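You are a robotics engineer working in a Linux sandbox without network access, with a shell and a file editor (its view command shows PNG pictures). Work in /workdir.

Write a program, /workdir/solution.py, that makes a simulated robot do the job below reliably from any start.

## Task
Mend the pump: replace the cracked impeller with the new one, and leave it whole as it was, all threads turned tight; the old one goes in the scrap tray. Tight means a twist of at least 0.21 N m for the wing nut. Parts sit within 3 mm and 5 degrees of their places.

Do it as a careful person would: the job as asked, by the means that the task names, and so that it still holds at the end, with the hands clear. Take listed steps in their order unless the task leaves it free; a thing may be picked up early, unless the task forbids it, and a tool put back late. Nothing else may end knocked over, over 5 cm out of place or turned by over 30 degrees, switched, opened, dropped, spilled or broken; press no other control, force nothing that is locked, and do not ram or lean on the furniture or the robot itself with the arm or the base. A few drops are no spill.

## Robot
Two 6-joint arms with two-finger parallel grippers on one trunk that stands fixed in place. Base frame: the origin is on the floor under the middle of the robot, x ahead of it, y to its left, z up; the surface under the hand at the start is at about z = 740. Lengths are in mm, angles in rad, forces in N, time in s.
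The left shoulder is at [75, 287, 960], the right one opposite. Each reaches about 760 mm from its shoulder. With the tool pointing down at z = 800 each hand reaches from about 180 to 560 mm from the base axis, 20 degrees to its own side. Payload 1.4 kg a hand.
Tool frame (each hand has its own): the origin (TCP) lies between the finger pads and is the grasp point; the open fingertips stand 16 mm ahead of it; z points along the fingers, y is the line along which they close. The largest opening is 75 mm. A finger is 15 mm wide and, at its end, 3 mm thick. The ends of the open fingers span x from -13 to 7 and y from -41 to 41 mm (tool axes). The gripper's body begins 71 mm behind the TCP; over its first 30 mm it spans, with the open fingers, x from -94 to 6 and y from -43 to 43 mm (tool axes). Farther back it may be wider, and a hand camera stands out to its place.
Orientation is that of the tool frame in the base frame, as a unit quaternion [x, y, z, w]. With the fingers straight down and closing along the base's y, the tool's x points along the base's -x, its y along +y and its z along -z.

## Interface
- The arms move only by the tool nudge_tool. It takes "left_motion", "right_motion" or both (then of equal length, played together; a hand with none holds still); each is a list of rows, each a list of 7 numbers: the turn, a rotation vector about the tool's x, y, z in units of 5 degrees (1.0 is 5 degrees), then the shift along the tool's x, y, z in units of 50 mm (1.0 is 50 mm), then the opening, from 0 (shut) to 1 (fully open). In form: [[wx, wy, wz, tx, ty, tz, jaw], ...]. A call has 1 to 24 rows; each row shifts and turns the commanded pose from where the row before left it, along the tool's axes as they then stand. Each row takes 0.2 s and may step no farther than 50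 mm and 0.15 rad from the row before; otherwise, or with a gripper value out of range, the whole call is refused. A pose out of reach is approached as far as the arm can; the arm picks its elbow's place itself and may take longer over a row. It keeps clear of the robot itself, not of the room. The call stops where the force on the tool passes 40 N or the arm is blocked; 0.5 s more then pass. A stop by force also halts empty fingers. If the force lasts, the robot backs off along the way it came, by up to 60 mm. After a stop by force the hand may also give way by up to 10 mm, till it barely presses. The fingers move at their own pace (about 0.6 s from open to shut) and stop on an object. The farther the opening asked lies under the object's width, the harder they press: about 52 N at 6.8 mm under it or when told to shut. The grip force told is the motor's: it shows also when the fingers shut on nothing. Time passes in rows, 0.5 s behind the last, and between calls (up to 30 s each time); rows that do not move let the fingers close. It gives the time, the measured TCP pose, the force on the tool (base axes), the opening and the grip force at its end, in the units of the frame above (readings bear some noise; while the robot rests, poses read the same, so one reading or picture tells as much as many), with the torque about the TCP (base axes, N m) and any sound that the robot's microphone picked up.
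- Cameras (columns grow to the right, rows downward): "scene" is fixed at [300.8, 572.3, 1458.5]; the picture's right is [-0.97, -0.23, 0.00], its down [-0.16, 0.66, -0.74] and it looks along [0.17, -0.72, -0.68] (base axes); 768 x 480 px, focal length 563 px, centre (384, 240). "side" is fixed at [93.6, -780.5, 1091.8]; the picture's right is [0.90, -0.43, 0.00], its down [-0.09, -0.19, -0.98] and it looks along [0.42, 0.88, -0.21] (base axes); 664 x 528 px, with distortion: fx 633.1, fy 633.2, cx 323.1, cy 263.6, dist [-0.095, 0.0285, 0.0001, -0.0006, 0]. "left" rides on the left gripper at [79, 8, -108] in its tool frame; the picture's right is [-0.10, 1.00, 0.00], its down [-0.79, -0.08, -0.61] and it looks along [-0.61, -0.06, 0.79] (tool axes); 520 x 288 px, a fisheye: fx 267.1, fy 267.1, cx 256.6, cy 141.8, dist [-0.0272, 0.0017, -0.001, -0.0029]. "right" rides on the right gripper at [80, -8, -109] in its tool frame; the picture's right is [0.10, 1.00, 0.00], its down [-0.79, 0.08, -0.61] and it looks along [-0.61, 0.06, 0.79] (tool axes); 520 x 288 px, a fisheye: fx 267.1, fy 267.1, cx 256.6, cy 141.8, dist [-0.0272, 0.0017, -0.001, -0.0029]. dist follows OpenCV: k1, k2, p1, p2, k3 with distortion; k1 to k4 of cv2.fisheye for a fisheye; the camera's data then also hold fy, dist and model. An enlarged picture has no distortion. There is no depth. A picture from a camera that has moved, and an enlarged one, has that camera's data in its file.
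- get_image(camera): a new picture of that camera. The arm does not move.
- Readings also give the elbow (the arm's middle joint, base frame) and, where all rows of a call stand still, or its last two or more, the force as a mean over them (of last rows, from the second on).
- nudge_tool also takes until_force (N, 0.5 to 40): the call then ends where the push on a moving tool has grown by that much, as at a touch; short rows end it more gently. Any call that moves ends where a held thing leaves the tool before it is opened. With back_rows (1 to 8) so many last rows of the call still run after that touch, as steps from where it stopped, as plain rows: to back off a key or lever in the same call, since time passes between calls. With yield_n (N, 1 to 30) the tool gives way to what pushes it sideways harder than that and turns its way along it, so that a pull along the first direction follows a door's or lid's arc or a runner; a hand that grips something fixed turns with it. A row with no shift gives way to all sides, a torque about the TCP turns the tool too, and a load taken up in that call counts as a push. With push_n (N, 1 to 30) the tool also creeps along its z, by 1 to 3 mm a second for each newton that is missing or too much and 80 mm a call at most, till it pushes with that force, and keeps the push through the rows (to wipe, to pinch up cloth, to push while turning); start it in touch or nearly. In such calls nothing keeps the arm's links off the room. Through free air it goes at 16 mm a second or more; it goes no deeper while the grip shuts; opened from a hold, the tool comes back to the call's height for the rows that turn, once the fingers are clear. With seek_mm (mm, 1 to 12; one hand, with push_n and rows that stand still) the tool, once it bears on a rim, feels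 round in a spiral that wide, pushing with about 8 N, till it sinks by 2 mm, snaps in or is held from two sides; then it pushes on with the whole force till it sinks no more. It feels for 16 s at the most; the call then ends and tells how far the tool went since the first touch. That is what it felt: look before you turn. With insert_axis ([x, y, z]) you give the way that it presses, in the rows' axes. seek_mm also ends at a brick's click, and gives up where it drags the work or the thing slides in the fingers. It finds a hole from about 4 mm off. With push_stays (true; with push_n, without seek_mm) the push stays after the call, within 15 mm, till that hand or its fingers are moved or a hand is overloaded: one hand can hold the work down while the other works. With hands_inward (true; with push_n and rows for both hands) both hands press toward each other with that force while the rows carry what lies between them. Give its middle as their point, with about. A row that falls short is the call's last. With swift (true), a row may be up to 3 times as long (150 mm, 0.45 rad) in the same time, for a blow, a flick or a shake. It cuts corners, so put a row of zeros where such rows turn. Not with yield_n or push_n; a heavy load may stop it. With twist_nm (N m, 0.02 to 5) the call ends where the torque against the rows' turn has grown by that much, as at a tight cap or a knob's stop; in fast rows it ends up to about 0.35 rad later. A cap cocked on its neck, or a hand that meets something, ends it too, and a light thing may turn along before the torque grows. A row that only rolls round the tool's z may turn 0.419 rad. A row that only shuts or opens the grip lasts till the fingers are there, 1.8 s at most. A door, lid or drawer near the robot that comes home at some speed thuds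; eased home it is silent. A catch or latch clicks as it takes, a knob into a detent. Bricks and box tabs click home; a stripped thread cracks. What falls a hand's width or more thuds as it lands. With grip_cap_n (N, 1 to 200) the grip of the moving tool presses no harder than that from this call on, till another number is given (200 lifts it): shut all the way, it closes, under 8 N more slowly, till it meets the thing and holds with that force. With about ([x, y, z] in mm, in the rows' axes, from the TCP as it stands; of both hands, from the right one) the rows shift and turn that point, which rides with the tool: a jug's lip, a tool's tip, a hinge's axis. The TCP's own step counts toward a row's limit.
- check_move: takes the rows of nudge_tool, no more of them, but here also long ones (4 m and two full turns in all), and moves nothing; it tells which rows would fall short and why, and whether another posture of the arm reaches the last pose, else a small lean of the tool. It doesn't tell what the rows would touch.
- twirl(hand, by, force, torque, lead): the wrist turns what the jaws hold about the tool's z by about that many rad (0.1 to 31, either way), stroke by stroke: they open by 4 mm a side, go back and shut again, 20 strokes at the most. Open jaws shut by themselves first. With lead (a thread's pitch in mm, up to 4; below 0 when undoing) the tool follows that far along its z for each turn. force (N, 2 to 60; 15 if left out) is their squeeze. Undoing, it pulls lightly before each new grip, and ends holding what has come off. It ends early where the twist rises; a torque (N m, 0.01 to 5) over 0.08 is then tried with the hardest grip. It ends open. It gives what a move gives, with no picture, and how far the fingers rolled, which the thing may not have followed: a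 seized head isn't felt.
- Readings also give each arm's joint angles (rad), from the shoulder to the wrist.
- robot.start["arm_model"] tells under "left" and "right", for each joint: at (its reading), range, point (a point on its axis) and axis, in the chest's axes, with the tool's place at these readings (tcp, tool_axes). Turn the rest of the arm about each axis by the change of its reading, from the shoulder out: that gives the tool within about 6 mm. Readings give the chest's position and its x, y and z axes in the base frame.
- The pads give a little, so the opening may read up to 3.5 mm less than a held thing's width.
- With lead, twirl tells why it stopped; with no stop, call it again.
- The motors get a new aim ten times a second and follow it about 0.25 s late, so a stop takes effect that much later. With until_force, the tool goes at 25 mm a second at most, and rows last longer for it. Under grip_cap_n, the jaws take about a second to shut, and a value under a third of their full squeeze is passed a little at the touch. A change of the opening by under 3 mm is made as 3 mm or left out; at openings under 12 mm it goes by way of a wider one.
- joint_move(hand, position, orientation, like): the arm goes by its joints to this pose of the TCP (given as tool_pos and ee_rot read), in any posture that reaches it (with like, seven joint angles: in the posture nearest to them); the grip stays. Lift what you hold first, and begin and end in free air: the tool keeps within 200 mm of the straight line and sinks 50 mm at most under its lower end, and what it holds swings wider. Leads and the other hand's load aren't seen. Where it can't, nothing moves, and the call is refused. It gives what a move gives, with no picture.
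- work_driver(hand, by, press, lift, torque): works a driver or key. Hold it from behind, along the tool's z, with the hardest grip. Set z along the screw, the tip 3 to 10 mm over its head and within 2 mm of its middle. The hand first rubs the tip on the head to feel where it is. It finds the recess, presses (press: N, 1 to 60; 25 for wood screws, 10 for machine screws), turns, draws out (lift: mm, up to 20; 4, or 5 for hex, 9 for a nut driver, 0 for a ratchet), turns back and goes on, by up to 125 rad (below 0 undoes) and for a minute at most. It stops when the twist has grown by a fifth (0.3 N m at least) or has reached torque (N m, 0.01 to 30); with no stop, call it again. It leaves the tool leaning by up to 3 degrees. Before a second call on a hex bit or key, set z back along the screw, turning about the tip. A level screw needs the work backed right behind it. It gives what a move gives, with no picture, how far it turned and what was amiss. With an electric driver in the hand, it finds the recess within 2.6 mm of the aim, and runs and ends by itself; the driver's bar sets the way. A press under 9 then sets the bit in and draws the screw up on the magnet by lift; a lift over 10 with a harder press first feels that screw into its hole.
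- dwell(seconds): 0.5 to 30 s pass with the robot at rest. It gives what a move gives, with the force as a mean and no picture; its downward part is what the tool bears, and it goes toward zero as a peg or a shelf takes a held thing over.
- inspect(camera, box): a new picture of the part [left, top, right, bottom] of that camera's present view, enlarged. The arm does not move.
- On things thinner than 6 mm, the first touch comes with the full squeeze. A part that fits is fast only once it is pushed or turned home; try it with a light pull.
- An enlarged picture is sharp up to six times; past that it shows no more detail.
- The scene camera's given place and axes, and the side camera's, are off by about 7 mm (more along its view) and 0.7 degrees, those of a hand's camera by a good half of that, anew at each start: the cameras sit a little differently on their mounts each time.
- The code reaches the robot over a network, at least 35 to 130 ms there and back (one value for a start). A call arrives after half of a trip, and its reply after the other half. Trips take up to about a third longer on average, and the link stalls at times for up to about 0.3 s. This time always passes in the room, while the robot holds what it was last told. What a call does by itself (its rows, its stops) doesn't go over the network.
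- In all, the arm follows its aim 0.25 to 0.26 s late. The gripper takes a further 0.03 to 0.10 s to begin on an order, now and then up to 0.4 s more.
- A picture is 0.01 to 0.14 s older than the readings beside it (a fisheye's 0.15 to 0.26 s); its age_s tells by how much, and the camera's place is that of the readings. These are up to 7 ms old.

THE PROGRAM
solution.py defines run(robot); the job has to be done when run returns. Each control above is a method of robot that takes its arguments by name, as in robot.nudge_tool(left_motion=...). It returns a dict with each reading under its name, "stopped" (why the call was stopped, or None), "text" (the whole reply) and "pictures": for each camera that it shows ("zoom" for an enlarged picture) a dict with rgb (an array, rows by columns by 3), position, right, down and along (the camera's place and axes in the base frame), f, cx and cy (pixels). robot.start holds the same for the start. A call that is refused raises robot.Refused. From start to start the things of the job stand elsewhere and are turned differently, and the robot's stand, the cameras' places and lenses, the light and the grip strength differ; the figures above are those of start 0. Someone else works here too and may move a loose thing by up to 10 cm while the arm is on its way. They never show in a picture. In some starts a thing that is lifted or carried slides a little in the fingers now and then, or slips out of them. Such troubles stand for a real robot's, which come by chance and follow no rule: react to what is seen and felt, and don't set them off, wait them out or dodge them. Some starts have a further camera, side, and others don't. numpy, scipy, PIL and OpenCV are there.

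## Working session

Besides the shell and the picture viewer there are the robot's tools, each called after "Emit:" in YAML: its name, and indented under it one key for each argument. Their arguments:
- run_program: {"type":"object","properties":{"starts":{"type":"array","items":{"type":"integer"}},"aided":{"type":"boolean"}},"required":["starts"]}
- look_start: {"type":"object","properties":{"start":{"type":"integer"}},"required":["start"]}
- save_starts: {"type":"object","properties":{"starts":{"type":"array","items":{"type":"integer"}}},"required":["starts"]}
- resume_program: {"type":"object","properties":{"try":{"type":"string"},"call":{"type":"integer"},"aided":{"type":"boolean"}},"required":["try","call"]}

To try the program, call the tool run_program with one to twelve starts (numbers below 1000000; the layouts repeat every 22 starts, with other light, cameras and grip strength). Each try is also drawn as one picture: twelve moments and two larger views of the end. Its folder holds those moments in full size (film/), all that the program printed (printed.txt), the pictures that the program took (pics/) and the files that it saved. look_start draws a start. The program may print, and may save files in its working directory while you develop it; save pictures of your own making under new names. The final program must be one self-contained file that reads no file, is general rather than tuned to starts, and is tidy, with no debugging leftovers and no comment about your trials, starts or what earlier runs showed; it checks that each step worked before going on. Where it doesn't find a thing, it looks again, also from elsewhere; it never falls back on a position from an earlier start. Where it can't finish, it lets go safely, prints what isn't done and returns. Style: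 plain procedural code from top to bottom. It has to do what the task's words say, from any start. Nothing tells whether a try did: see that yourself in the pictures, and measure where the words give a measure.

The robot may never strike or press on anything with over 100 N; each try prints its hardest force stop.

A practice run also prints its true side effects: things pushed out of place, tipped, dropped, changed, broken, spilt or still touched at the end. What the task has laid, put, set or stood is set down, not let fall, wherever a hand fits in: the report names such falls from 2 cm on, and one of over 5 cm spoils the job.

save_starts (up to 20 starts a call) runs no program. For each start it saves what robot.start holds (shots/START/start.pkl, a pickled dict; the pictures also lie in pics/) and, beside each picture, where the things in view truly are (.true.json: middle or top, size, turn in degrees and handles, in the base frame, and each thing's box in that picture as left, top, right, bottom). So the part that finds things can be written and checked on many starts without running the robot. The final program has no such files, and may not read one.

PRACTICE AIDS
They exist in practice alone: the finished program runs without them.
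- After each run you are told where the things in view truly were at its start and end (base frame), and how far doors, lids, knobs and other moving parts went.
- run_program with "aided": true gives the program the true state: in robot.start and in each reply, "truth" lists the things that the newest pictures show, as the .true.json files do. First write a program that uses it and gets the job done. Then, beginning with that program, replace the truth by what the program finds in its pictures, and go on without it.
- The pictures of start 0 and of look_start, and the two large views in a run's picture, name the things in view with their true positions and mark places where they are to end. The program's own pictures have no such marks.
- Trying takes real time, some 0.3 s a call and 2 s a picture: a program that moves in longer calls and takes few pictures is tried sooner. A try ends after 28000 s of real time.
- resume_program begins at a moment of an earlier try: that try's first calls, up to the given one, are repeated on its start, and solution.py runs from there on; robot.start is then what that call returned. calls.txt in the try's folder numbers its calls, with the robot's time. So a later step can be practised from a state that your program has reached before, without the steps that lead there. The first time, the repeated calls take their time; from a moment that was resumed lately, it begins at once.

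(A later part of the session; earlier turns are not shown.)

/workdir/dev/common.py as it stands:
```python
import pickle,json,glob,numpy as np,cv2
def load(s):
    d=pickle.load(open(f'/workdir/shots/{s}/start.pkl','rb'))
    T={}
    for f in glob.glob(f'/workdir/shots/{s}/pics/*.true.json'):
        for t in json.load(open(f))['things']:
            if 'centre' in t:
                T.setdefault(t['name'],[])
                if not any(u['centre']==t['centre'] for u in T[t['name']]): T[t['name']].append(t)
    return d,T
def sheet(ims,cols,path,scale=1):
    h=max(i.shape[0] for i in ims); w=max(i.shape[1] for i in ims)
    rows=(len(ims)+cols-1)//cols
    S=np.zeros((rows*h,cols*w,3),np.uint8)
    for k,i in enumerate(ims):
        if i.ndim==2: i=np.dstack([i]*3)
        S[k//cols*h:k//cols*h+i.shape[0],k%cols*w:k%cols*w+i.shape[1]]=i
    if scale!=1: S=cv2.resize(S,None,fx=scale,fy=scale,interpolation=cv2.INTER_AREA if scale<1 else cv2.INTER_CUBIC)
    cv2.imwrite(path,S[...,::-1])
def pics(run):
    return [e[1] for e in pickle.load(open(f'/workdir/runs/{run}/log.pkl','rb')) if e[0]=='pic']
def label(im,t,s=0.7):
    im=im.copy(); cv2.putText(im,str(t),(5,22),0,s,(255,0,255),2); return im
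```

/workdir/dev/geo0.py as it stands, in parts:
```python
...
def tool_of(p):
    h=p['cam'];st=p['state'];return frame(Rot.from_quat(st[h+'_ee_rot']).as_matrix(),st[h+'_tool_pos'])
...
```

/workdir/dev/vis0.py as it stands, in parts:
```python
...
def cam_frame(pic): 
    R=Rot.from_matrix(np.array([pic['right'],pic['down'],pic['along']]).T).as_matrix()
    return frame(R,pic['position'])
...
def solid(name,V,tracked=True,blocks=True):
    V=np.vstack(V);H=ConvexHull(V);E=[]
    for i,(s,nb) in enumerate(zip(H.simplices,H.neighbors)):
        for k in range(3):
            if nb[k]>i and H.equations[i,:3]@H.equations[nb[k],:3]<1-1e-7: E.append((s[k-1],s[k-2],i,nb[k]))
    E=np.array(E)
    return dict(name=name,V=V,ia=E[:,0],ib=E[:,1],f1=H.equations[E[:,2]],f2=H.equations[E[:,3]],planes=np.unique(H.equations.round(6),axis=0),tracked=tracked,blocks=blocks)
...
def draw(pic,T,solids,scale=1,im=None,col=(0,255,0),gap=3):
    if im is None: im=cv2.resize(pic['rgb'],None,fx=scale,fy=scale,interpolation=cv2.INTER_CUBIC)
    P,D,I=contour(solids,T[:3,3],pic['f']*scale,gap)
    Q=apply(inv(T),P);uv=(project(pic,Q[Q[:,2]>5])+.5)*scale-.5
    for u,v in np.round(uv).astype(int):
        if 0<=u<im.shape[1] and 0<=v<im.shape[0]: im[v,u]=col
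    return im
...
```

View /workdir/v/a.png

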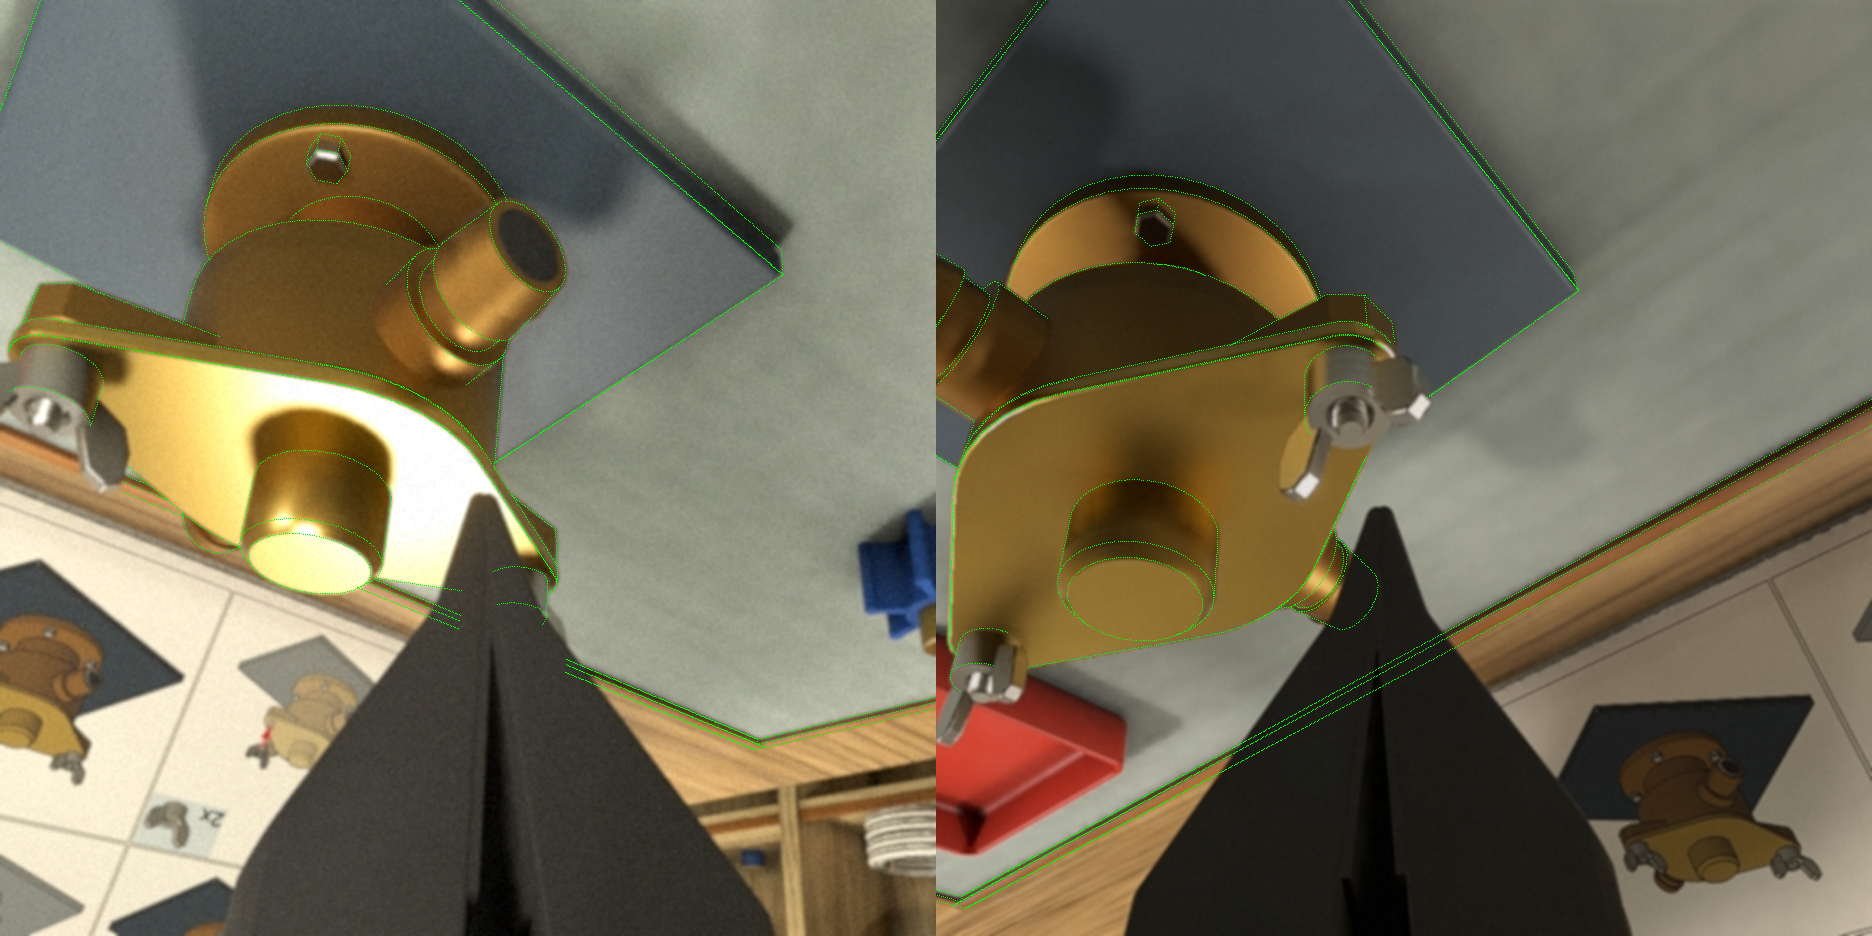

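Emit:
run_program:
  starts: [0,22,1,2,3,4,5,6,8,14]
  aided: true

```text
start 0: the program ran to its end; ended at 17 s after 18 calls; force stops 0; side effects: none; picture: runs/006_start0/film.png
truly, at the start (base frame, mm): new impeller middle [436.0, 197.0, 774.0], turned -101.0 degrees; pump cover middle [455.0, -50.0, 843.0], turned -90.0 degrees; wing nut middle [455.0, 8.0, 846.0], turned -90.0 degrees; wing nut middle [455.0, -108.0, 846.0], turned -90.0 degrees; scrap tray top [525.0, -280.0, 756.0], turned -90.0 degrees; pump body middle [455.0, -50.0, 801.0], turned -90.0 degrees; pump work board middle [455.0, -50.0, 750.0], turned -90.0 degrees; scrap tray middle [525.0, -280.0, 764.0], turned -90.0 degrees
truly, at the end (base frame, mm): new impeller middle [436.0, 197.0, 774.0], turned -101.0 degrees; pump cover middle [455.0, -50.0, 843.0], turned -90.0 degrees; wing nut middle [455.0, 8.0, 846.0], turned -90.0 degrees; wing nut middle [455.0, -108.0, 846.0], turned -90.0 degrees; scrap tray top [525.0, -280.0, 756.0], turned -90.0 degrees; scrap tray middle [525.0, -280.0, 764.0], turned -90.0 degrees; pump body middle [455.0, -50.0, 801.0], turned -90.0 degrees; pump work board middle [455.0, -50.0, 750.0], turned -90.0 degrees
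#2 t 1.6 [ 331.7 -248.4  904.4] [-0.23  0.69  0.35] F [-2.5, -0.2, 1.2] T [0.0, 0.08, -0.02] gap 74.9 0.0  
#3 t 3.6 [331.7 250.7 904.8] [0.11 0.92 0.57] F [-1.4, -1.2, 1.5] T [0.07, -0.01, 0.05] gap 74.9 0.2  
#4 t 5.0 [ 330.7 -249.1  903.2] [-0.23  0.46  0.34] F [-0.7, 0.5, 1.5] T [-0.02, 0.06, -0.03] gap 74.9 0.0  
#6 t 6.7 [ 330.5 -249.1  903.1] [-0.23  0.46  0.34] F [0.1, 0.9, 0.9] T [0.02, 0.05, -0.03] gap 37.8 0.1  
#8 t 8.4 [ 330.4 -249.2  902.6] [-0.23  0.34  0.23] F [-0.7, 0.7, 0.8] T [-0.01, 0.05, -0.01] gap 14.8 0.0  
#10 t 10.1 [ 330.3 -249.1  902. ] [-0.23  0.23  0.23] F [-0.4, 0.1, 0.0] T [0.04, 0.01, -0.01] gap 0.0 39.9  
#12 t 11.6 [331.4 250.8 904. ] [0.11 0.69 0.46] F [-1.0, -0.6, 0.5] T [0.06, 0.02, 0.02] gap 74.9 0.1  
#14 t 13.3 [331.3 250.8 903.9] [0.23 0.69 0.46] F [0.8, -0.4, 0.7] T [0.07, 0.03, 0.04] gap 37.8 0.0  
#16 t 15.0 [331.2 250.8 903.8] [0.23 0.57 0.34] F [-1.0, -0.4, 0.1] T [0.02, 0.05, 0.01] gap 14.8 0.0  
#18 t 16.8 [331.1 250.6 903.7] [0.11 0.57 0.34] F [-1.2, 0.3, 0.8] T [0.02, 0.03, 0.03] gap 0.0 39.9

start 22: the program ran to its end; ended at 16 s after 18 calls; force stops 0; side effects: none; picture: runs/006_start22/film.png
truly, at the start (base frame, mm): new impeller middle [436.0, 197.0, 774.0], turned -101.0 degrees; pump cover middle [455.0, -50.0, 843.0], turned -90.0 degrees; wing nut middle [455.0, 8.0, 846.0], turned -90.0 degrees; wing nut middle [455.0, -108.0, 846.0], turned -90.0 degrees; scrap tray top [525.0, -280.0, 756.0], turned -90.0 degrees; pump body middle [455.0, -50.0, 801.0], turned -90.0 degrees; pump work board middle [455.0, -50.0, 750.0], turned -90.0 degrees; scrap tray middle [525.0, -280.0, 764.0], turned -90.0 degrees
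truly, at the end (base frame, mm): new impeller middle [436.0, 197.0, 774.0], turned -101.0 degrees; pump cover middle [455.0, -50.0, 843.0], turned -90.0 degrees; wing nut middle [455.0, 8.0, 846.0], turned -90.0 degrees; wing nut middle [455.0, -108.0, 846.0], turned -90.0 degrees; scrap tray top [525.0, -280.0, 756.0], turned -90.0 degrees; scrap tray middle [525.0, -280.0, 764.0], turned -90.0 degrees; pump body middle [455.0, -50.0, 801.0], turned -90.0 degrees; pump work board middle [455.0, -50.0, 750.0], turned -90.0 degrees
#2 t 1.6 [ 330.2 -248.1  903.8] [-0.12  0.46  0.34] F [-1.1, 1.0, 1.4] T [0.04, 0.08, -0.04] gap 75.0 0.1  
#3 t 3.6 [330.9 248.6 903.6] [ 0.12  0.57 -0.23] F [-2.8, 0.4, 1.4] T [-0.05, 0.03, 0.03] gap 75.0 0.1  
#4 t 4.9 [ 329.9 -248.3  903.7] [-0.23  0.34  0.23] F [0.3, 0.9, 1.6] T [0.04, 0.04, -0.01] gap 75.0 0.0  
#6 t 6.6 [ 330.1 -248.2  903.5] [-0.23  0.34  0.34] F [1.0, 0.3, 1.1] T [0.02, 0.06, 0.01] gap 38.0 0.1  
#8 t 8.2 [ 329.1 -248.5  903.1] [-0.23  0.23  0.34] F [0.5, 0.3, 1.3] T [-0.02, 0.06, 0.02] gap 15.0 0.0  
#10 t 9.7 [ 329.  -248.5  903. ] [-0.23  0.23  0.34] F [-1.1, 0.1, 0.3] T [-0.01, 0.03, -0.08] gap 0.0 40.0  
#12 t 11.1 [330.7 248.8 902.5] [ 0.23  0.34 -0.23] F [-0.5, 0.1, 0.5] T [0.0, 0.06, 0.03] gap 75.0 0.1  
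#14 t 12.8 [330.4 248.6 901.9] [ 0.11  0.11 -0.11] F [-1.2, -0.7, 0.4] T [-0.04, 0.0, -0.03] gap 38.0 0.1  
#16 t 14.4 [331.6 248.5 901.8] [ 0.23  0.34 -0.23] F [0.3, -0.1, 1.4] T [0.01, 0.03, 0.03] gap 15.0 0.1  
#18 t 16.1 [331.3 248.6 901.8] [ 0.23  0.34 -0.23] F [-0.5, -0.5, 0.5] T [0.0, 0.04, -0.01] gap 0.0 39.9

start 1: the program ran to its end; ended at 17 s after 18 calls; force stops 0; side effects: none; picture: runs/006_start1/film.png
truly, at the start (base frame, mm): new impeller middle [388.0, 210.0, 774.0], turned -165.0 degrees; pump cover middle [405.0, 50.0, 843.0], turned -90.0 degrees; wing nut middle [405.0, 108.0, 846.0], turned -90.0 degrees; wing nut middle [405.0, -8.0, 846.0], turned -90.0 degrees; scrap tray top [475.0, -180.0, 756.0], turned -90.0 degrees; pump body middle [405.0, 50.0, 801.0], turned -90.0 degrees; pump work board middle [405.0, 50.0, 750.0], turned -90.0 degrees; scrap tray middle [475.0, -180.0, 764.0], turned -90.0 degrees
truly, at the end (base frame, mm): new impeller middle [388.0, 210.0, 774.0], turned -165.0 degrees; pump cover middle [405.0, 50.0, 843.0], turned -90.0 degrees; wing nut middle [405.0, 108.0, 846.0], turned -90.0 degrees; wing nut middle [405.0, -8.0, 846.0], turned -90.0 degrees; scrap tray top [475.0, -180.0, 756.0], turned -90.0 degrees; scrap tray middle [475.0, -180.0, 764.0], turned -90.0 degrees; pump body middle [405.0, 50.0, 801.0], turned -90.0 degrees; pump work board middle [405.0, 50.0, 750.0], turned -90.0 degrees
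#2 t 2.0 [ 327.9 -246.6  905.2] [-0.    0.34  0.11] F [0.9, 1.1, 2.0] T [-0.01, 0.08, -0.05] gap 75.0 0.0  
#3 t 3.8 [330.7 248.3 903.5] [ 0.35  0.57 -0.46] F [-0.2, -0.9, 0.7] T [0.01, 0.07, 0.05] gap 75.0 0.2  
#4 t 5.1 [ 327.6 -246.9  905. ] [-0.12  0.34  0.23] F [0.4, 0.9, 1.1] T [-0.02, 0.04, -0.02] gap 75.0 0.1  
#6 t 6.8 [ 327.6 -247.3  904. ] [-0.11  0.11  0.11] F [-0.3, 0.8, 1.4] T [-0.03, 0.06, 0.0] gap 38.1 0.1  
#8 t 8.4 [ 327.5 -247.2  902.9] [-0.11  0.23  0.11] F [0.6, 0.4, 0.5] T [-0.01, 0.07, -0.03] gap 15.0 0.1  
#10 t 10.1 [ 327.2 -247.3  902.5] [-0.11 -0.    0.11] F [-0.9, 0.2, 0.5] T [0.0, 0.01, -0.01] gap 0.0 43.0  
#12 t 11.6 [330.3 248.5 903.1] [ 0.35  0.46 -0.46] F [-0.3, 0.5, 1.2] T [-0.02, 0.05, 0.04] gap 75.0 0.0  
#14 t 13.4 [330.2 248.4 903. ] [ 0.35  0.46 -0.46] F [0.4, 0.0, 1.2] T [-0.07, 0.05, 0.01] gap 38.1 0.0  
#16 t 15.2 [330.  248.5 902.4] [ 0.35  0.34 -0.46] F [0.0, -0.7, 0.8] T [-0.01, 0.01, 0.04] gap 15.0 0.0  
#18 t 16.9 [329.9 248.6 901.5] [ 0.23  0.11 -0.34] F [-0.9, -0.7, 0.4] T [0.0, 0.03, 0.04] gap 0.0 42.7

start 2: the program ran to its end; ended at 18 s after 18 calls; force stops 0; side effects: none; picture: runs/006_start2/film.png
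truly, at the start (base frame, mm): new impeller middle [462.0, 127.0, 774.0], turned -135.0 degrees; pump cover middle [455.0, -100.0, 843.0], turned -90.0 degrees; wing nut middle [455.0, -42.0, 846.0], turned -90.0 degrees; wing nut middle [455.0, -158.0, 846.0], turned -90.0 degrees; scrap tray top [525.0, -330.0, 756.0], turned -90.0 degrees; pump body middle [455.0, -100.0, 801.0], turned -90.0 degrees; pump work board middle [455.0, -100.0, 750.0], turned -90.0 degrees; scrap tray middle [525.0, -330.0, 764.0], turned -90.0 degrees
truly, at the end (base frame, mm): new impeller middle [462.0, 127.0, 774.0], turned -135.0 degrees; pump cover middle [455.0, -100.0, 843.0], turned -90.0 degrees; wing nut middle [455.0, -42.0, 846.0], turned -90.0 degrees; wing nut middle [455.0, -158.0, 846.0], turned -90.0 degrees; scrap tray top [525.0, -330.0, 756.0], turned -90.0 degrees; pump body middle [455.0, -100.0, 801.0], turned -90.0 degrees; pump work board middle [455.0, -100.0, 750.0], turned -90.0 degrees; scrap tray middle [525.0, -330.0, 764.0], turned -90.0 degrees
#2 t 1.4 [ 331.  -247.9  905.4] [-0.23  0.57  0.46] F [-0.4, 1.3, 1.8] T [0.0, 0.07, -0.05] gap 75.0 0.0  
#3 t 3.6 [331.1 250.8 903.5] [0.22 0.92 0.91] F [0.4, -1.0, 3.0] T [0.06, 0.03, 0.04] gap 75.0 0.1  
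#4 t 5.0 [ 330.5 -247.9  904.9] [-0.23  0.46  0.46] F [0.2, 1.0, 1.1] T [0.02, 0.03, -0.03] gap 75.0 0.0  
#6 t 7.0 [ 330.1 -247.7  903.8] [-0.34  0.23  0.46] F [-0.2, 0.7, 1.1] T [0.0, 0.0, 0.02] gap 38.0 0.0  
#8 t 8.8 [ 330.  -247.8  903.8] [-0.    0.34  0.34] F [0.7, 0.7, 0.5] T [-0.02, 0.05, -0.01] gap 15.0 0.0  
#10 t 10.5 [ 329.9 -247.9  903.7] [-0.    0.23  0.34] F [1.1, -0.3, 0.8] T [0.0, 0.05, -0.01] gap 0.0 42.0  
#12 t 12.1 [330.8 251.3 903.2] [0.22 0.8  0.92] F [-0.5, -0.7, 0.7] T [0.06, 0.02, 0.01] gap 75.0 0.0  
#14 t 13.9 [330.5 251.  903. ] [-0.12  0.69  0.69] F [-1.1, -0.6, 1.1] T [0.06, 0.01, -0.02] gap 38.0 0.1  
#16 t 15.7 [330.4 250.4 902.4] [-0.    0.46  0.34] F [-2.2, 0.4, -0.5] T [0.05, -0.03, 0.02] gap 15.0 0.1  
#18 t 17.4 [330.1 250.1 901.7] [-0.    0.34  0.34] F [-1.6, 0.5, 0.7] T [0.04, 0.02, -0.01] gap 0.0 41.4

start 3: the program ran to its end; ended at 17 s after 18 calls; force stops 0; side effects: none; picture: runs/006_start3/film.png
truly, at the start (base frame, mm): new impeller middle [359.0, 81.0, 774.0], turned 114.0 degrees; pump cover middle [405.0, -100.0, 843.0], turned -90.0 degrees; wing nut middle [405.0, -42.0, 846.0], turned -90.0 degrees; wing nut middle [405.0, -158.0, 846.0], turned -90.0 degrees; scrap tray top [475.0, -330.0, 756.0], turned -90.0 degrees; pump body middle [405.0, -100.0, 801.0], turned -90.0 degrees; scrap tray middle [475.0, -330.0, 764.0], turned -90.0 degrees; pump work board middle [405.0, -100.0, 750.0], turned -90.0 degrees; pump leaflet middle [692.0, -191.0, 873.0], turned -87.0 degrees
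truly, at the end (base frame, mm): new impeller middle [359.0, 81.0, 774.0], turned 114.0 degrees; pump cover middle [405.0, -100.0, 843.0], turned -90.0 degrees; wing nut middle [405.0, -42.0, 846.0], turned -90.0 degrees; wing nut middle [405.0, -158.0, 846.0], turned -90.0 degrees; scrap tray top [475.0, -330.0, 756.0], turned -90.0 degrees; pump body middle [405.0, -100.0, 801.0], turned -90.0 degrees; scrap tray middle [475.0, -330.0, 764.0], turned -90.0 degrees; pump work board middle [405.0, -100.0, 750.0], turned -90.0 degrees; pump leaflet middle [692.0, -191.0, 873.0], turned -87.0 degrees
#2 t 1.4 [ 332.2 -250.6  905.3] [0.23 0.34 0.57] F [-1.8, -0.5, 2.4] T [0.03, 0.06, 0.07] gap 74.9 0.0  
#3 t 3.6 [330.  251.1 904.4] [-0.    0.46  0.8 ] F [-3.0, -1.0, 0.8] T [0.06, -0.01, 0.05] gap 74.9 0.0  
#4 t 5.0 [ 331.9 -250.5  905.1] [0.23 0.34 0.57] F [-0.2, -1.7, 1.1] T [0.02, 0.06, 0.05] gap 74.9 0.1  
#6 t 6.8 [ 332.  -250.5  904.2] [0.23 0.23 0.57] F [-0.9, 0.5, 0.7] T [0.0, 0.01, -0.01] gap 38.1 0.0  
#8 t 8.6 [ 331.5 -250.4  903.7] [0.23 0.   0.57] F [0.3, -1.1, -0.2] T [0.03, 0.01, 0.05] gap 15.0 0.1  
#10 t 10.3 [ 332.  -250.4  902.9] [0.23 0.23 0.57] F [0.3, -0.2, 1.0] T [0.0, 0.05, -0.01] gap 0.0 41.9  
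#12 t 11.8 [329.6 251.5 903.6] [-0.    0.34  0.8 ] F [-1.4, 0.1, 1.0] T [0.06, 0.02, 0.0] gap 74.9 0.0  
#14 t 13.6 [329.6 251.5 903.6] [-0.    0.34  0.8 ] F [-0.9, -1.1, -0.3] T [0.06, 0.06, 0.04] gap 38.1 0.0  
#16 t 15.3 [329.5 251.6 903.5] [-0.    0.34  0.8 ] F [0.1, 0.0, 1.0] T [0.05, 0.02, 0.04] gap 15.0 0.0  
#18 t 17.1 [329.5 251.6 903.5] [-0.    0.34  0.8 ] F [-1.7, -0.4, 0.5] T [0.03, 0.03, 0.01] gap 0.0 42.1

start 4: the program ran to its end; ended at 17 s after 18 calls; force stops 0; side effects: none; picture: runs/006_start4/film.png
truly, at the start (base frame, mm): new impeller middle [376.0, 54.0, 774.0], turned 112.0 degrees; pump cover middle [405.0, -100.0, 843.0], turned -90.0 degrees; wing nut middle [405.0, -42.0, 846.0], turned -90.0 degrees; wing nut middle [405.0, -158.0, 846.0], turned -90.0 degrees; scrap tray top [475.0, -330.0, 756.0], turned -90.0 degrees; pump body middle [405.0, -100.0, 801.0], turned -90.0 degrees; scrap tray middle [475.0, -330.0, 764.0], turned -90.0 degrees; pump work board middle [405.0, -100.0, 750.0], turned -90.0 degrees; pump leaflet middle [712.0, -153.0, 873.0], turned -84.0 degrees
truly, at the end (base frame, mm): new impeller middle [376.0, 54.0, 774.0], turned 112.0 degrees; pump cover middle [405.0, -100.0, 843.0], turned -90.0 degrees; wing nut middle [405.0, -42.0, 846.0], turned -90.0 degrees; wing nut middle [405.0, -158.0, 846.0], turned -90.0 degrees; scrap tray top [475.0, -330.0, 756.0], turned -90.0 degrees; pump body middle [405.0, -100.0, 801.0], turned -90.0 degrees; scrap tray middle [475.0, -330.0, 764.0], turned -90.0 degrees; pump work board middle [405.0, -100.0, 750.0], turned -90.0 degrees; pump leaflet middle [712.0, -153.0, 873.0], turned -84.0 degrees
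#2 t 1.4 [ 331.7 -249.3  903.3] [-0.    0.46  0.46] F [1.0, -1.6, 1.2] T [0.0, 0.09, 0.05] gap 75.0 0.1  
#3 t 3.0 [329.4 251.  904.7] [ 0.    0.46 -0.46] F [0.4, 0.8, 2.4] T [0.01, 0.06, -0.05] gap 75.0 0.1  
#4 t 4.4 [ 331.4 -249.3  903.2] [0.11 0.46 0.46] F [-0.1, -0.9, 2.0] T [0.02, 0.03, 0.02] gap 75.0 0.1  
#6 t 6.1 [ 331.1 -249.1  901.7] [0.11 0.23 0.46] F [1.5, 0.3, 1.2] T [0.04, 0.05, 0.01] gap 38.0 0.1  
#8 t 7.8 [ 331.1 -249.   901.6] [0.11 0.23 0.34] F [-0.4, -0.1, 1.4] T [0.05, 0.08, 0.01] gap 15.0 0.0  
#10 t 9.5 [ 331.  -248.9  901.5] [0.11 0.23 0.34] F [1.1, -0.2, 0.3] T [0.02, 0.04, 0.04] gap 0.0 43.7  
#12 t 11.0 [328.6 250.9 904.3] [ 0.    0.34 -0.46] F [0.1, -0.7, 0.2] T [-0.05, 0.04, 0.0] gap 75.0 0.1  
#14 t 12.9 [328.3 250.8 902.9] [ 0.   -0.   -0.46] F [-0.5, 0.9, 0.1] T [-0.01, 0.03, -0.01] gap 38.0 0.0  
#16 t 15.0 [328.3 250.8 902.9] [-0.11  0.   -0.46] F [-0.9, 0.1, 1.6] T [-0.03, 0.04, -0.03] gap 15.0 0.1  
#18 t 16.7 [328.3 250.7 902.8] [-0.11  0.   -0.34] F [-0.5, 1.0, 0.2] T [-0.03, 0.05, -0.03] gap 0.0 43.7

start 5: the program ran to its end; ended at 16 s after 18 calls; force stops 0; side effects: none; picture: runs/006_start5/film.png
truly, at the start (base frame, mm): new impeller middle [385.0, 151.0, 774.0], turned 132.0 degrees; pump cover middle [405.0, -50.0, 843.0], turned -90.0 degrees; wing nut middle [405.0, 8.0, 846.0], turned -90.0 degrees; wing nut middle [405.0, -108.0, 846.0], turned -90.0 degrees; scrap tray top [475.0, -280.0, 756.0], turned -90.0 degrees; pump body middle [405.0, -50.0, 801.0], turned -90.0 degrees; pump work board middle [405.0, -50.0, 750.0], turned -90.0 degrees; scrap tray middle [475.0, -280.0, 764.0], turned -90.0 degrees
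truly, at the end (base frame, mm): new impeller middle [385.0, 151.0, 774.0], turned 132.0 degrees; pump cover middle [405.0, -50.0, 843.0], turned -90.0 degrees; wing nut middle [405.0, 8.0, 846.0], turned -90.0 degrees; wing nut middle [405.0, -108.0, 846.0], turned -90.0 degrees; scrap tray top [475.0, -280.0, 756.0], turned -90.0 degrees; scrap tray middle [475.0, -280.0, 764.0], turned -90.0 degrees; pump body middle [405.0, -50.0, 801.0], turned -90.0 degrees; pump work board middle [405.0, -50.0, 750.0], turned -90.0 degrees; pump leaflet middle [703.0, -43.0, 873.0], turned -90.0 degrees; lamp work board middle [400.0, -50.0, 516.0], turned -90.0 degrees
#2 t 1.6 [ 326.2 -245.3  906.2] [-0.23  0.34  0.46] F [1.1, 0.6, 2.1] T [0.02, 0.09, -0.03] gap 74.9 0.0  
#3 t 3.5 [330.8 247.  905.3] [-0.    0.69  0.23] F [0.3, -1.4, 2.4] T [0.02, 0.09, 0.02] gap 74.9 0.0  
#4 t 4.9 [ 325.5 -245.4  905.4] [-0.23  0.34  0.46] F [0.3, 0.5, 1.3] T [0.01, 0.06, -0.03] gap 74.9 0.0  
#6 t 6.5 [ 325.4 -245.4  904.1] [-0.23 -0.    0.46] F [-0.8, 0.8, 0.3] T [0.02, 0.05, -0.05] gap 38.0 0.1  
#8 t 8.1 [ 325.4 -245.5  904. ] [-0.23 -0.    0.46] F [-2.5, 0.5, 0.0] T [0.01, 0.04, -0.01] gap 14.8 0.0  
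#10 t 9.7 [ 325.4 -245.6  904. ] [-0.23 -0.    0.46] F [-0.7, 0.4, -0.1] T [0.05, 0.02, -0.03] gap 0.0 38.8  
#12 t 11.1 [330.4 247.3 905. ] [0.11 0.57 0.34] F [-0.9, -1.4, 0.8] T [0.02, 0.04, 0.01] gap 74.9 0.1  
#14 t 12.7 [330.3 248.  905.1] [0.34 0.46 0.23] F [-0.1, -0.1, 1.2] T [0.03, 0.05, 0.02] gap 38.0 0.0  
#16 t 14.2 [330.2 248.  905. ] [0.34 0.46 0.23] F [0.0, -0.3, 0.8] T [0.05, 0.04, 0.04] gap 14.8 0.2  
#18 t 15.8 [330.  248.1 904.3] [0.34 0.23 0.34] F [-0.4, 0.1, 0.7] T [0.02, -0.01, 0.04] gap 0.0 38.7

start 6: the program ran to its end; ended at 17 s after 18 calls; force stops 0; side effects: none; picture: runs/006_start6/film.png
truly, at the start (base frame, mm): new impeller middle [416.0, 107.0, 774.0], turned 175.0 degrees; pump cover middle [405.0, -50.0, 843.0], turned -90.0 degrees; wing nut middle [405.0, 8.0, 846.0], turned -90.0 degrees; wing nut middle [405.0, -108.0, 846.0], turned -90.0 degrees; scrap tray top [475.0, -280.0, 756.0], turned -90.0 degrees; pump body middle [405.0, -50.0, 801.0], turned -90.0 degrees; pump work board middle [405.0, -50.0, 750.0], turned -90.0 degrees; scrap tray middle [475.0, -280.0, 764.0], turned -90.0 degrees; pump leaflet middle [691.0, -99.0, 873.0], turned -87.0 degrees
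truly, at the end (base frame, mm): new impeller middle [416.0, 107.0, 774.0], turned 175.0 degrees; pump cover middle [405.0, -50.0, 843.0], turned -90.0 degrees; wing nut middle [405.0, 8.0, 846.0], turned -90.0 degrees; wing nut middle [405.0, -108.0, 846.0], turned -90.0 degrees; scrap tray top [475.0, -280.0, 756.0], turned -90.0 degrees; scrap tray middle [475.0, -280.0, 764.0], turned -90.0 degrees; pump body middle [405.0, -50.0, 801.0], turned -90.0 degrees; pump work board middle [405.0, -50.0, 750.0], turned -90.0 degrees; masthead bulb middle [340.0, -210.0, 540.0], turned -90.0 degrees; lamp hood middle [317.0, -339.0, 533.0], turned -65.0 degrees; pump leaflet middle [691.0, -99.0, 873.0], turned -87.0 degrees; masthead lamp base middle [430.0, -50.0, 576.0], turned -90.0 degrees; lamp work board middle [400.0, -50.0, 516.0], turned -90.0 degrees
#2 t 1.6 [ 330.2 -246.7  905.7] [-0.    0.57  0.46] F [0.6, -0.2, 0.5] T [0.0, 0.05, -0.03] gap 75.0 0.0  
#3 t 3.8 [330.2 251.2 905.3] [-0.34  0.11  0.11] F [-1.6, 0.5, 1.3] T [0.01, 0.02, -0.03] gap 75.0 0.1  
#4 t 5.1 [ 329.8 -246.8  905.6] [-0.12  0.57  0.46] F [-0.5, 0.5, 0.9] T [0.03, 0.04, -0.01] gap 75.0 0.0  
#6 t 6.8 [ 330.  -246.9  905.3] [-0.12  0.57  0.46] F [0.2, -0.1, 1.5] T [0.05, 0.07, -0.02] gap 38.0 0.1  
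#8 t 8.4 [ 329.9 -247.1  904.7] [-0.12  0.57  0.46] F [-0.5, 0.7, 1.5] T [0.06, 0.07, 0.0] gap 15.0 0.0  
#10 t 10.0 [ 329.7 -247.1  904.7] [-0.12  0.46  0.57] F [-0.3, 0.4, 0.6] T [0.05, 0.03, -0.04] gap 0.0 41.4  
#12 t 11.5 [329.8 251.1 905. ] [-0.46  0.11  0.12] F [0.1, 0.4, 1.3] T [0.0, 0.03, -0.03] gap 75.0 0.1  
#14 t 13.1 [330.6 250.9 904.6] [-0.23  0.34  0.12] F [0.6, 0.5, 1.3] T [0.02, 0.08, -0.02] gap 38.0 0.0  
#16 t 14.7 [330.4 250.8 904.4] [-0.23  0.23  0.12] F [-0.3, 0.2, -0.5] T [-0.01, 0.04, -0.03] gap 15.0 0.0  
#18 t 16.6 [330.3 250.7 904.3] [-0.23  0.23  0.12] F [-0.8, 0.9, 0.6] T [0.03, 0.06, -0.02] gap 0.0 41.6

start 8: the program ran to its end; ended at 17 s after 18 calls; force stops 0; side effects: none; picture: runs/006_start8/film.png
truly, at the start (base frame, mm): new impeller middle [361.0, 237.0, 774.0], turned -141.0 degrees; pump cover middle [405.0, 50.0, 843.0], turned -90.0 degrees; wing nut middle [405.0, 108.0, 846.0], turned -90.0 degrees; wing nut middle [405.0, -8.0, 846.0], turned -90.0 degrees; scrap tray top [475.0, -180.0, 756.0], turned -90.0 degrees; pump body middle [405.0, 50.0, 801.0], turned -90.0 degrees; pump work board middle [405.0, 50.0, 750.0], turned -90.0 degrees; scrap tray middle [475.0, -180.0, 764.0], turned -90.0 degrees
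truly, at the end (base frame, mm): new impeller middle [361.0, 237.0, 774.0], turned -141.0 degrees; pump cover middle [405.0, 50.0, 843.0], turned -90.0 degrees; wing nut middle [405.0, 108.0, 846.0], turned -90.0 degrees; wing nut middle [405.0, -8.0, 846.0], turned -90.0 degrees; scrap tray top [475.0, -180.0, 756.0], turned -90.0 degrees; scrap tray middle [475.0, -180.0, 764.0], turned -90.0 degrees; pump body middle [405.0, 50.0, 801.0], turned -90.0 degrees; pump work board middle [405.0, 50.0, 750.0], turned -90.0 degrees; pump leaflet middle [718.0, 20.0, 873.0], turned -87.0 degrees
#2 t 2.0 [ 329.3 -248.9  904.4] [-0.23  0.34 -0.46] F [1.4, 0.4, 1.4] T [-0.05, 0.08, -0.02] gap 75.0 0.0  
#3 t 3.6 [329.  244.8 902.4] [ 0.23  0.34 -0.46] F [0.9, 0.1, 1.3] T [-0.01, 0.1, 0.03] gap 75.0 0.2  
#4 t 5.1 [ 329.2 -249.   904.2] [-0.23  0.34 -0.57] F [0.8, 0.6, 1.5] T [-0.03, -0.02, -0.06] gap 75.0 0.0  
#6 t 6.9 [ 328.4 -249.4  902.7] [-0.11  0.34 -0.57] F [0.9, 0.7, 0.9] T [-0.02, 0.02, -0.04] gap 37.9 0.1  
#8 t 8.6 [ 328.3 -249.5  902.6] [-0.11  0.34 -0.57] F [0.7, 0.8, -0.1] T [-0.04, 0.05, -0.01] gap 15.0 0.0  
#10 t 10.4 [ 328.3 -249.6  902.5] [-0.11  0.34 -0.57] F [0.5, 0.2, 1.5] T [-0.03, 0.05, -0.01] gap 0.0 46.4  
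#12 t 11.9 [328.6 245.1 902. ] [ 0.34  0.34 -0.34] F [0.3, -0.6, -0.2] T [-0.01, 0.07, 0.03] gap 75.0 0.1  
#14 t 13.7 [328.7 245.2 901.9] [ 0.34  0.34 -0.34] F [0.7, -0.6, 0.7] T [-0.03, 0.02, 0.01] gap 37.9 0.1  
#16 t 15.4 [327.8 245.3 901. ] [ 0.34  0.23 -0.46] F [-0.4, -0.2, 1.3] T [0.0, 0.03, -0.03] gap 15.0 0.1  
#18 t 17.2 [327.7 245.3 901. ] [ 0.34  0.23 -0.46] F [0.2, -0.4, 0.9] T [-0.04, 0.01, 0.01] gap 0.0 45.9

start 14: the program ran to its end; ended at 17 s after 18 calls; force stops 0; side effects: none; picture: runs/006_start14/film.png
truly, at the start (base frame, mm): new impeller middle [491.0, 291.0, 774.0], turned -116.0 degrees; pump cover middle [505.0, 100.0, 843.0], turned -90.0 degrees; wing nut middle [505.0, 158.0, 846.0], turned -90.0 degrees; wing nut middle [505.0, 42.0, 846.0], turned -90.0 degrees; scrap tray top [575.0, -130.0, 756.0], turned -90.0 degrees; pump body middle [505.0, 100.0, 801.0], turned -90.0 degrees; pump work board middle [505.0, 100.0, 750.0], turned -90.0 degrees; scrap tray middle [575.0, -130.0, 764.0], turned -90.0 degrees
truly, at the end (base frame, mm): new impeller middle [491.0, 291.0, 774.0], turned -116.0 degrees; pump cover middle [505.0, 100.0, 843.0], turned -90.0 degrees; wing nut middle [505.0, 158.0, 846.0], turned -90.0 degrees; wing nut middle [505.0, 42.0, 846.0], turned -90.0 degrees; scrap tray top [575.0, -130.0, 756.0], turned -90.0 degrees; pump body middle [505.0, 100.0, 801.0], turned -90.0 degrees; pump work board middle [505.0, 100.0, 750.0], turned -90.0 degrees; scrap tray middle [575.0, -130.0, 764.0], turned -90.0 degrees
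#2 t 2.2 [ 329.3 -249.5  905.1] [-0.34  0.69 -0.57] F [0.8, 1.2, 1.9] T [-0.05, 0.02, -0.06] gap 74.9 0.1  
#3 t 3.6 [331.1 249.3 903.4] [-0.12  0.46  0.46] F [-0.1, -0.7, 2.1] T [0.05, 0.07, 0.0] gap 74.9 0.1  
#4 t 5.0 [ 329.1 -249.6  905. ] [-0.45  0.69 -0.57] F [-0.3, 0.6, 1.9] T [-0.03, 0.04, -0.04] gap 74.9 0.1  
#6 t 6.8 [ 328.8 -249.5  904.4] [ 0.    0.46 -0.34] F [-0.4, 0.0, 0.1] T [-0.04, -0.02, -0.03] gap 37.8 0.1  
#8 t 8.5 [ 328.8 -249.4  904.2] [ 0.    0.46 -0.34] F [0.3, -0.3, 1.3] T [-0.04, 0.02, -0.03] gap 14.8 0.0  
#10 t 10.2 [ 328.8 -249.3  904.2] [ 0.    0.46 -0.34] F [-0.8, -0.3, 1.7] T [-0.05, 0.02, 0.0] gap 0.0 40.0  
#12 t 11.7 [330.3 249.8 902.9] [-0.    0.34  0.46] F [0.1, -1.5, 1.4] T [0.04, 0.03, 0.02] gap 74.9 0.0  
#14 t 13.5 [330.2 250.1 902.3] [-0.    0.23  0.57] F [-0.9, -0.4, 0.6] T [0.06, 0.01, -0.04] gap 37.8 0.0  
#16 t 15.2 [330.4 250.2 902.2] [-0.    0.23  0.57] F [0.3, -0.2, 0.9] T [0.03, -0.01, 0.02] gap 14.8 0.2  
#18 t 16.9 [330.4 250.3 902.1] [-0.    0.23  0.46] F [0.8, -0.3, 1.0] T [0.01, 0.03, 0.0] gap 0.0 39.8
```

```bash
cd /workdir/dev; cat > t4.py <<'E'
from common import *; from geo0 import *
ims=[]
for s,idx in ((0,(0,1,3,4)),(8,(0,1,3,4)),(14,(4,5,6,7))):
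    P=pics(f'006_start{s}')
    for i in idx:
        p=P[i];M=inv(tool_of(p))@cam_frame(p);g=p['state'][p['cam']+'_finger_gap']/2
        S=[solid('f',[[[x,sg*(g+y),z] for x in(-8,7) for y in(0,3) for z in(0,16)]]) for sg in(-1,1)]
        im=draw(p,M,S,1,gap=2);im=(255*(im/255.)**.6).astype(np.uint8);ims.append(label(im,f'{s} {i}'))
sheet(ims,4,'../v/a.png',.9)
E
python3 t4.py
```

```text
(no output)
```

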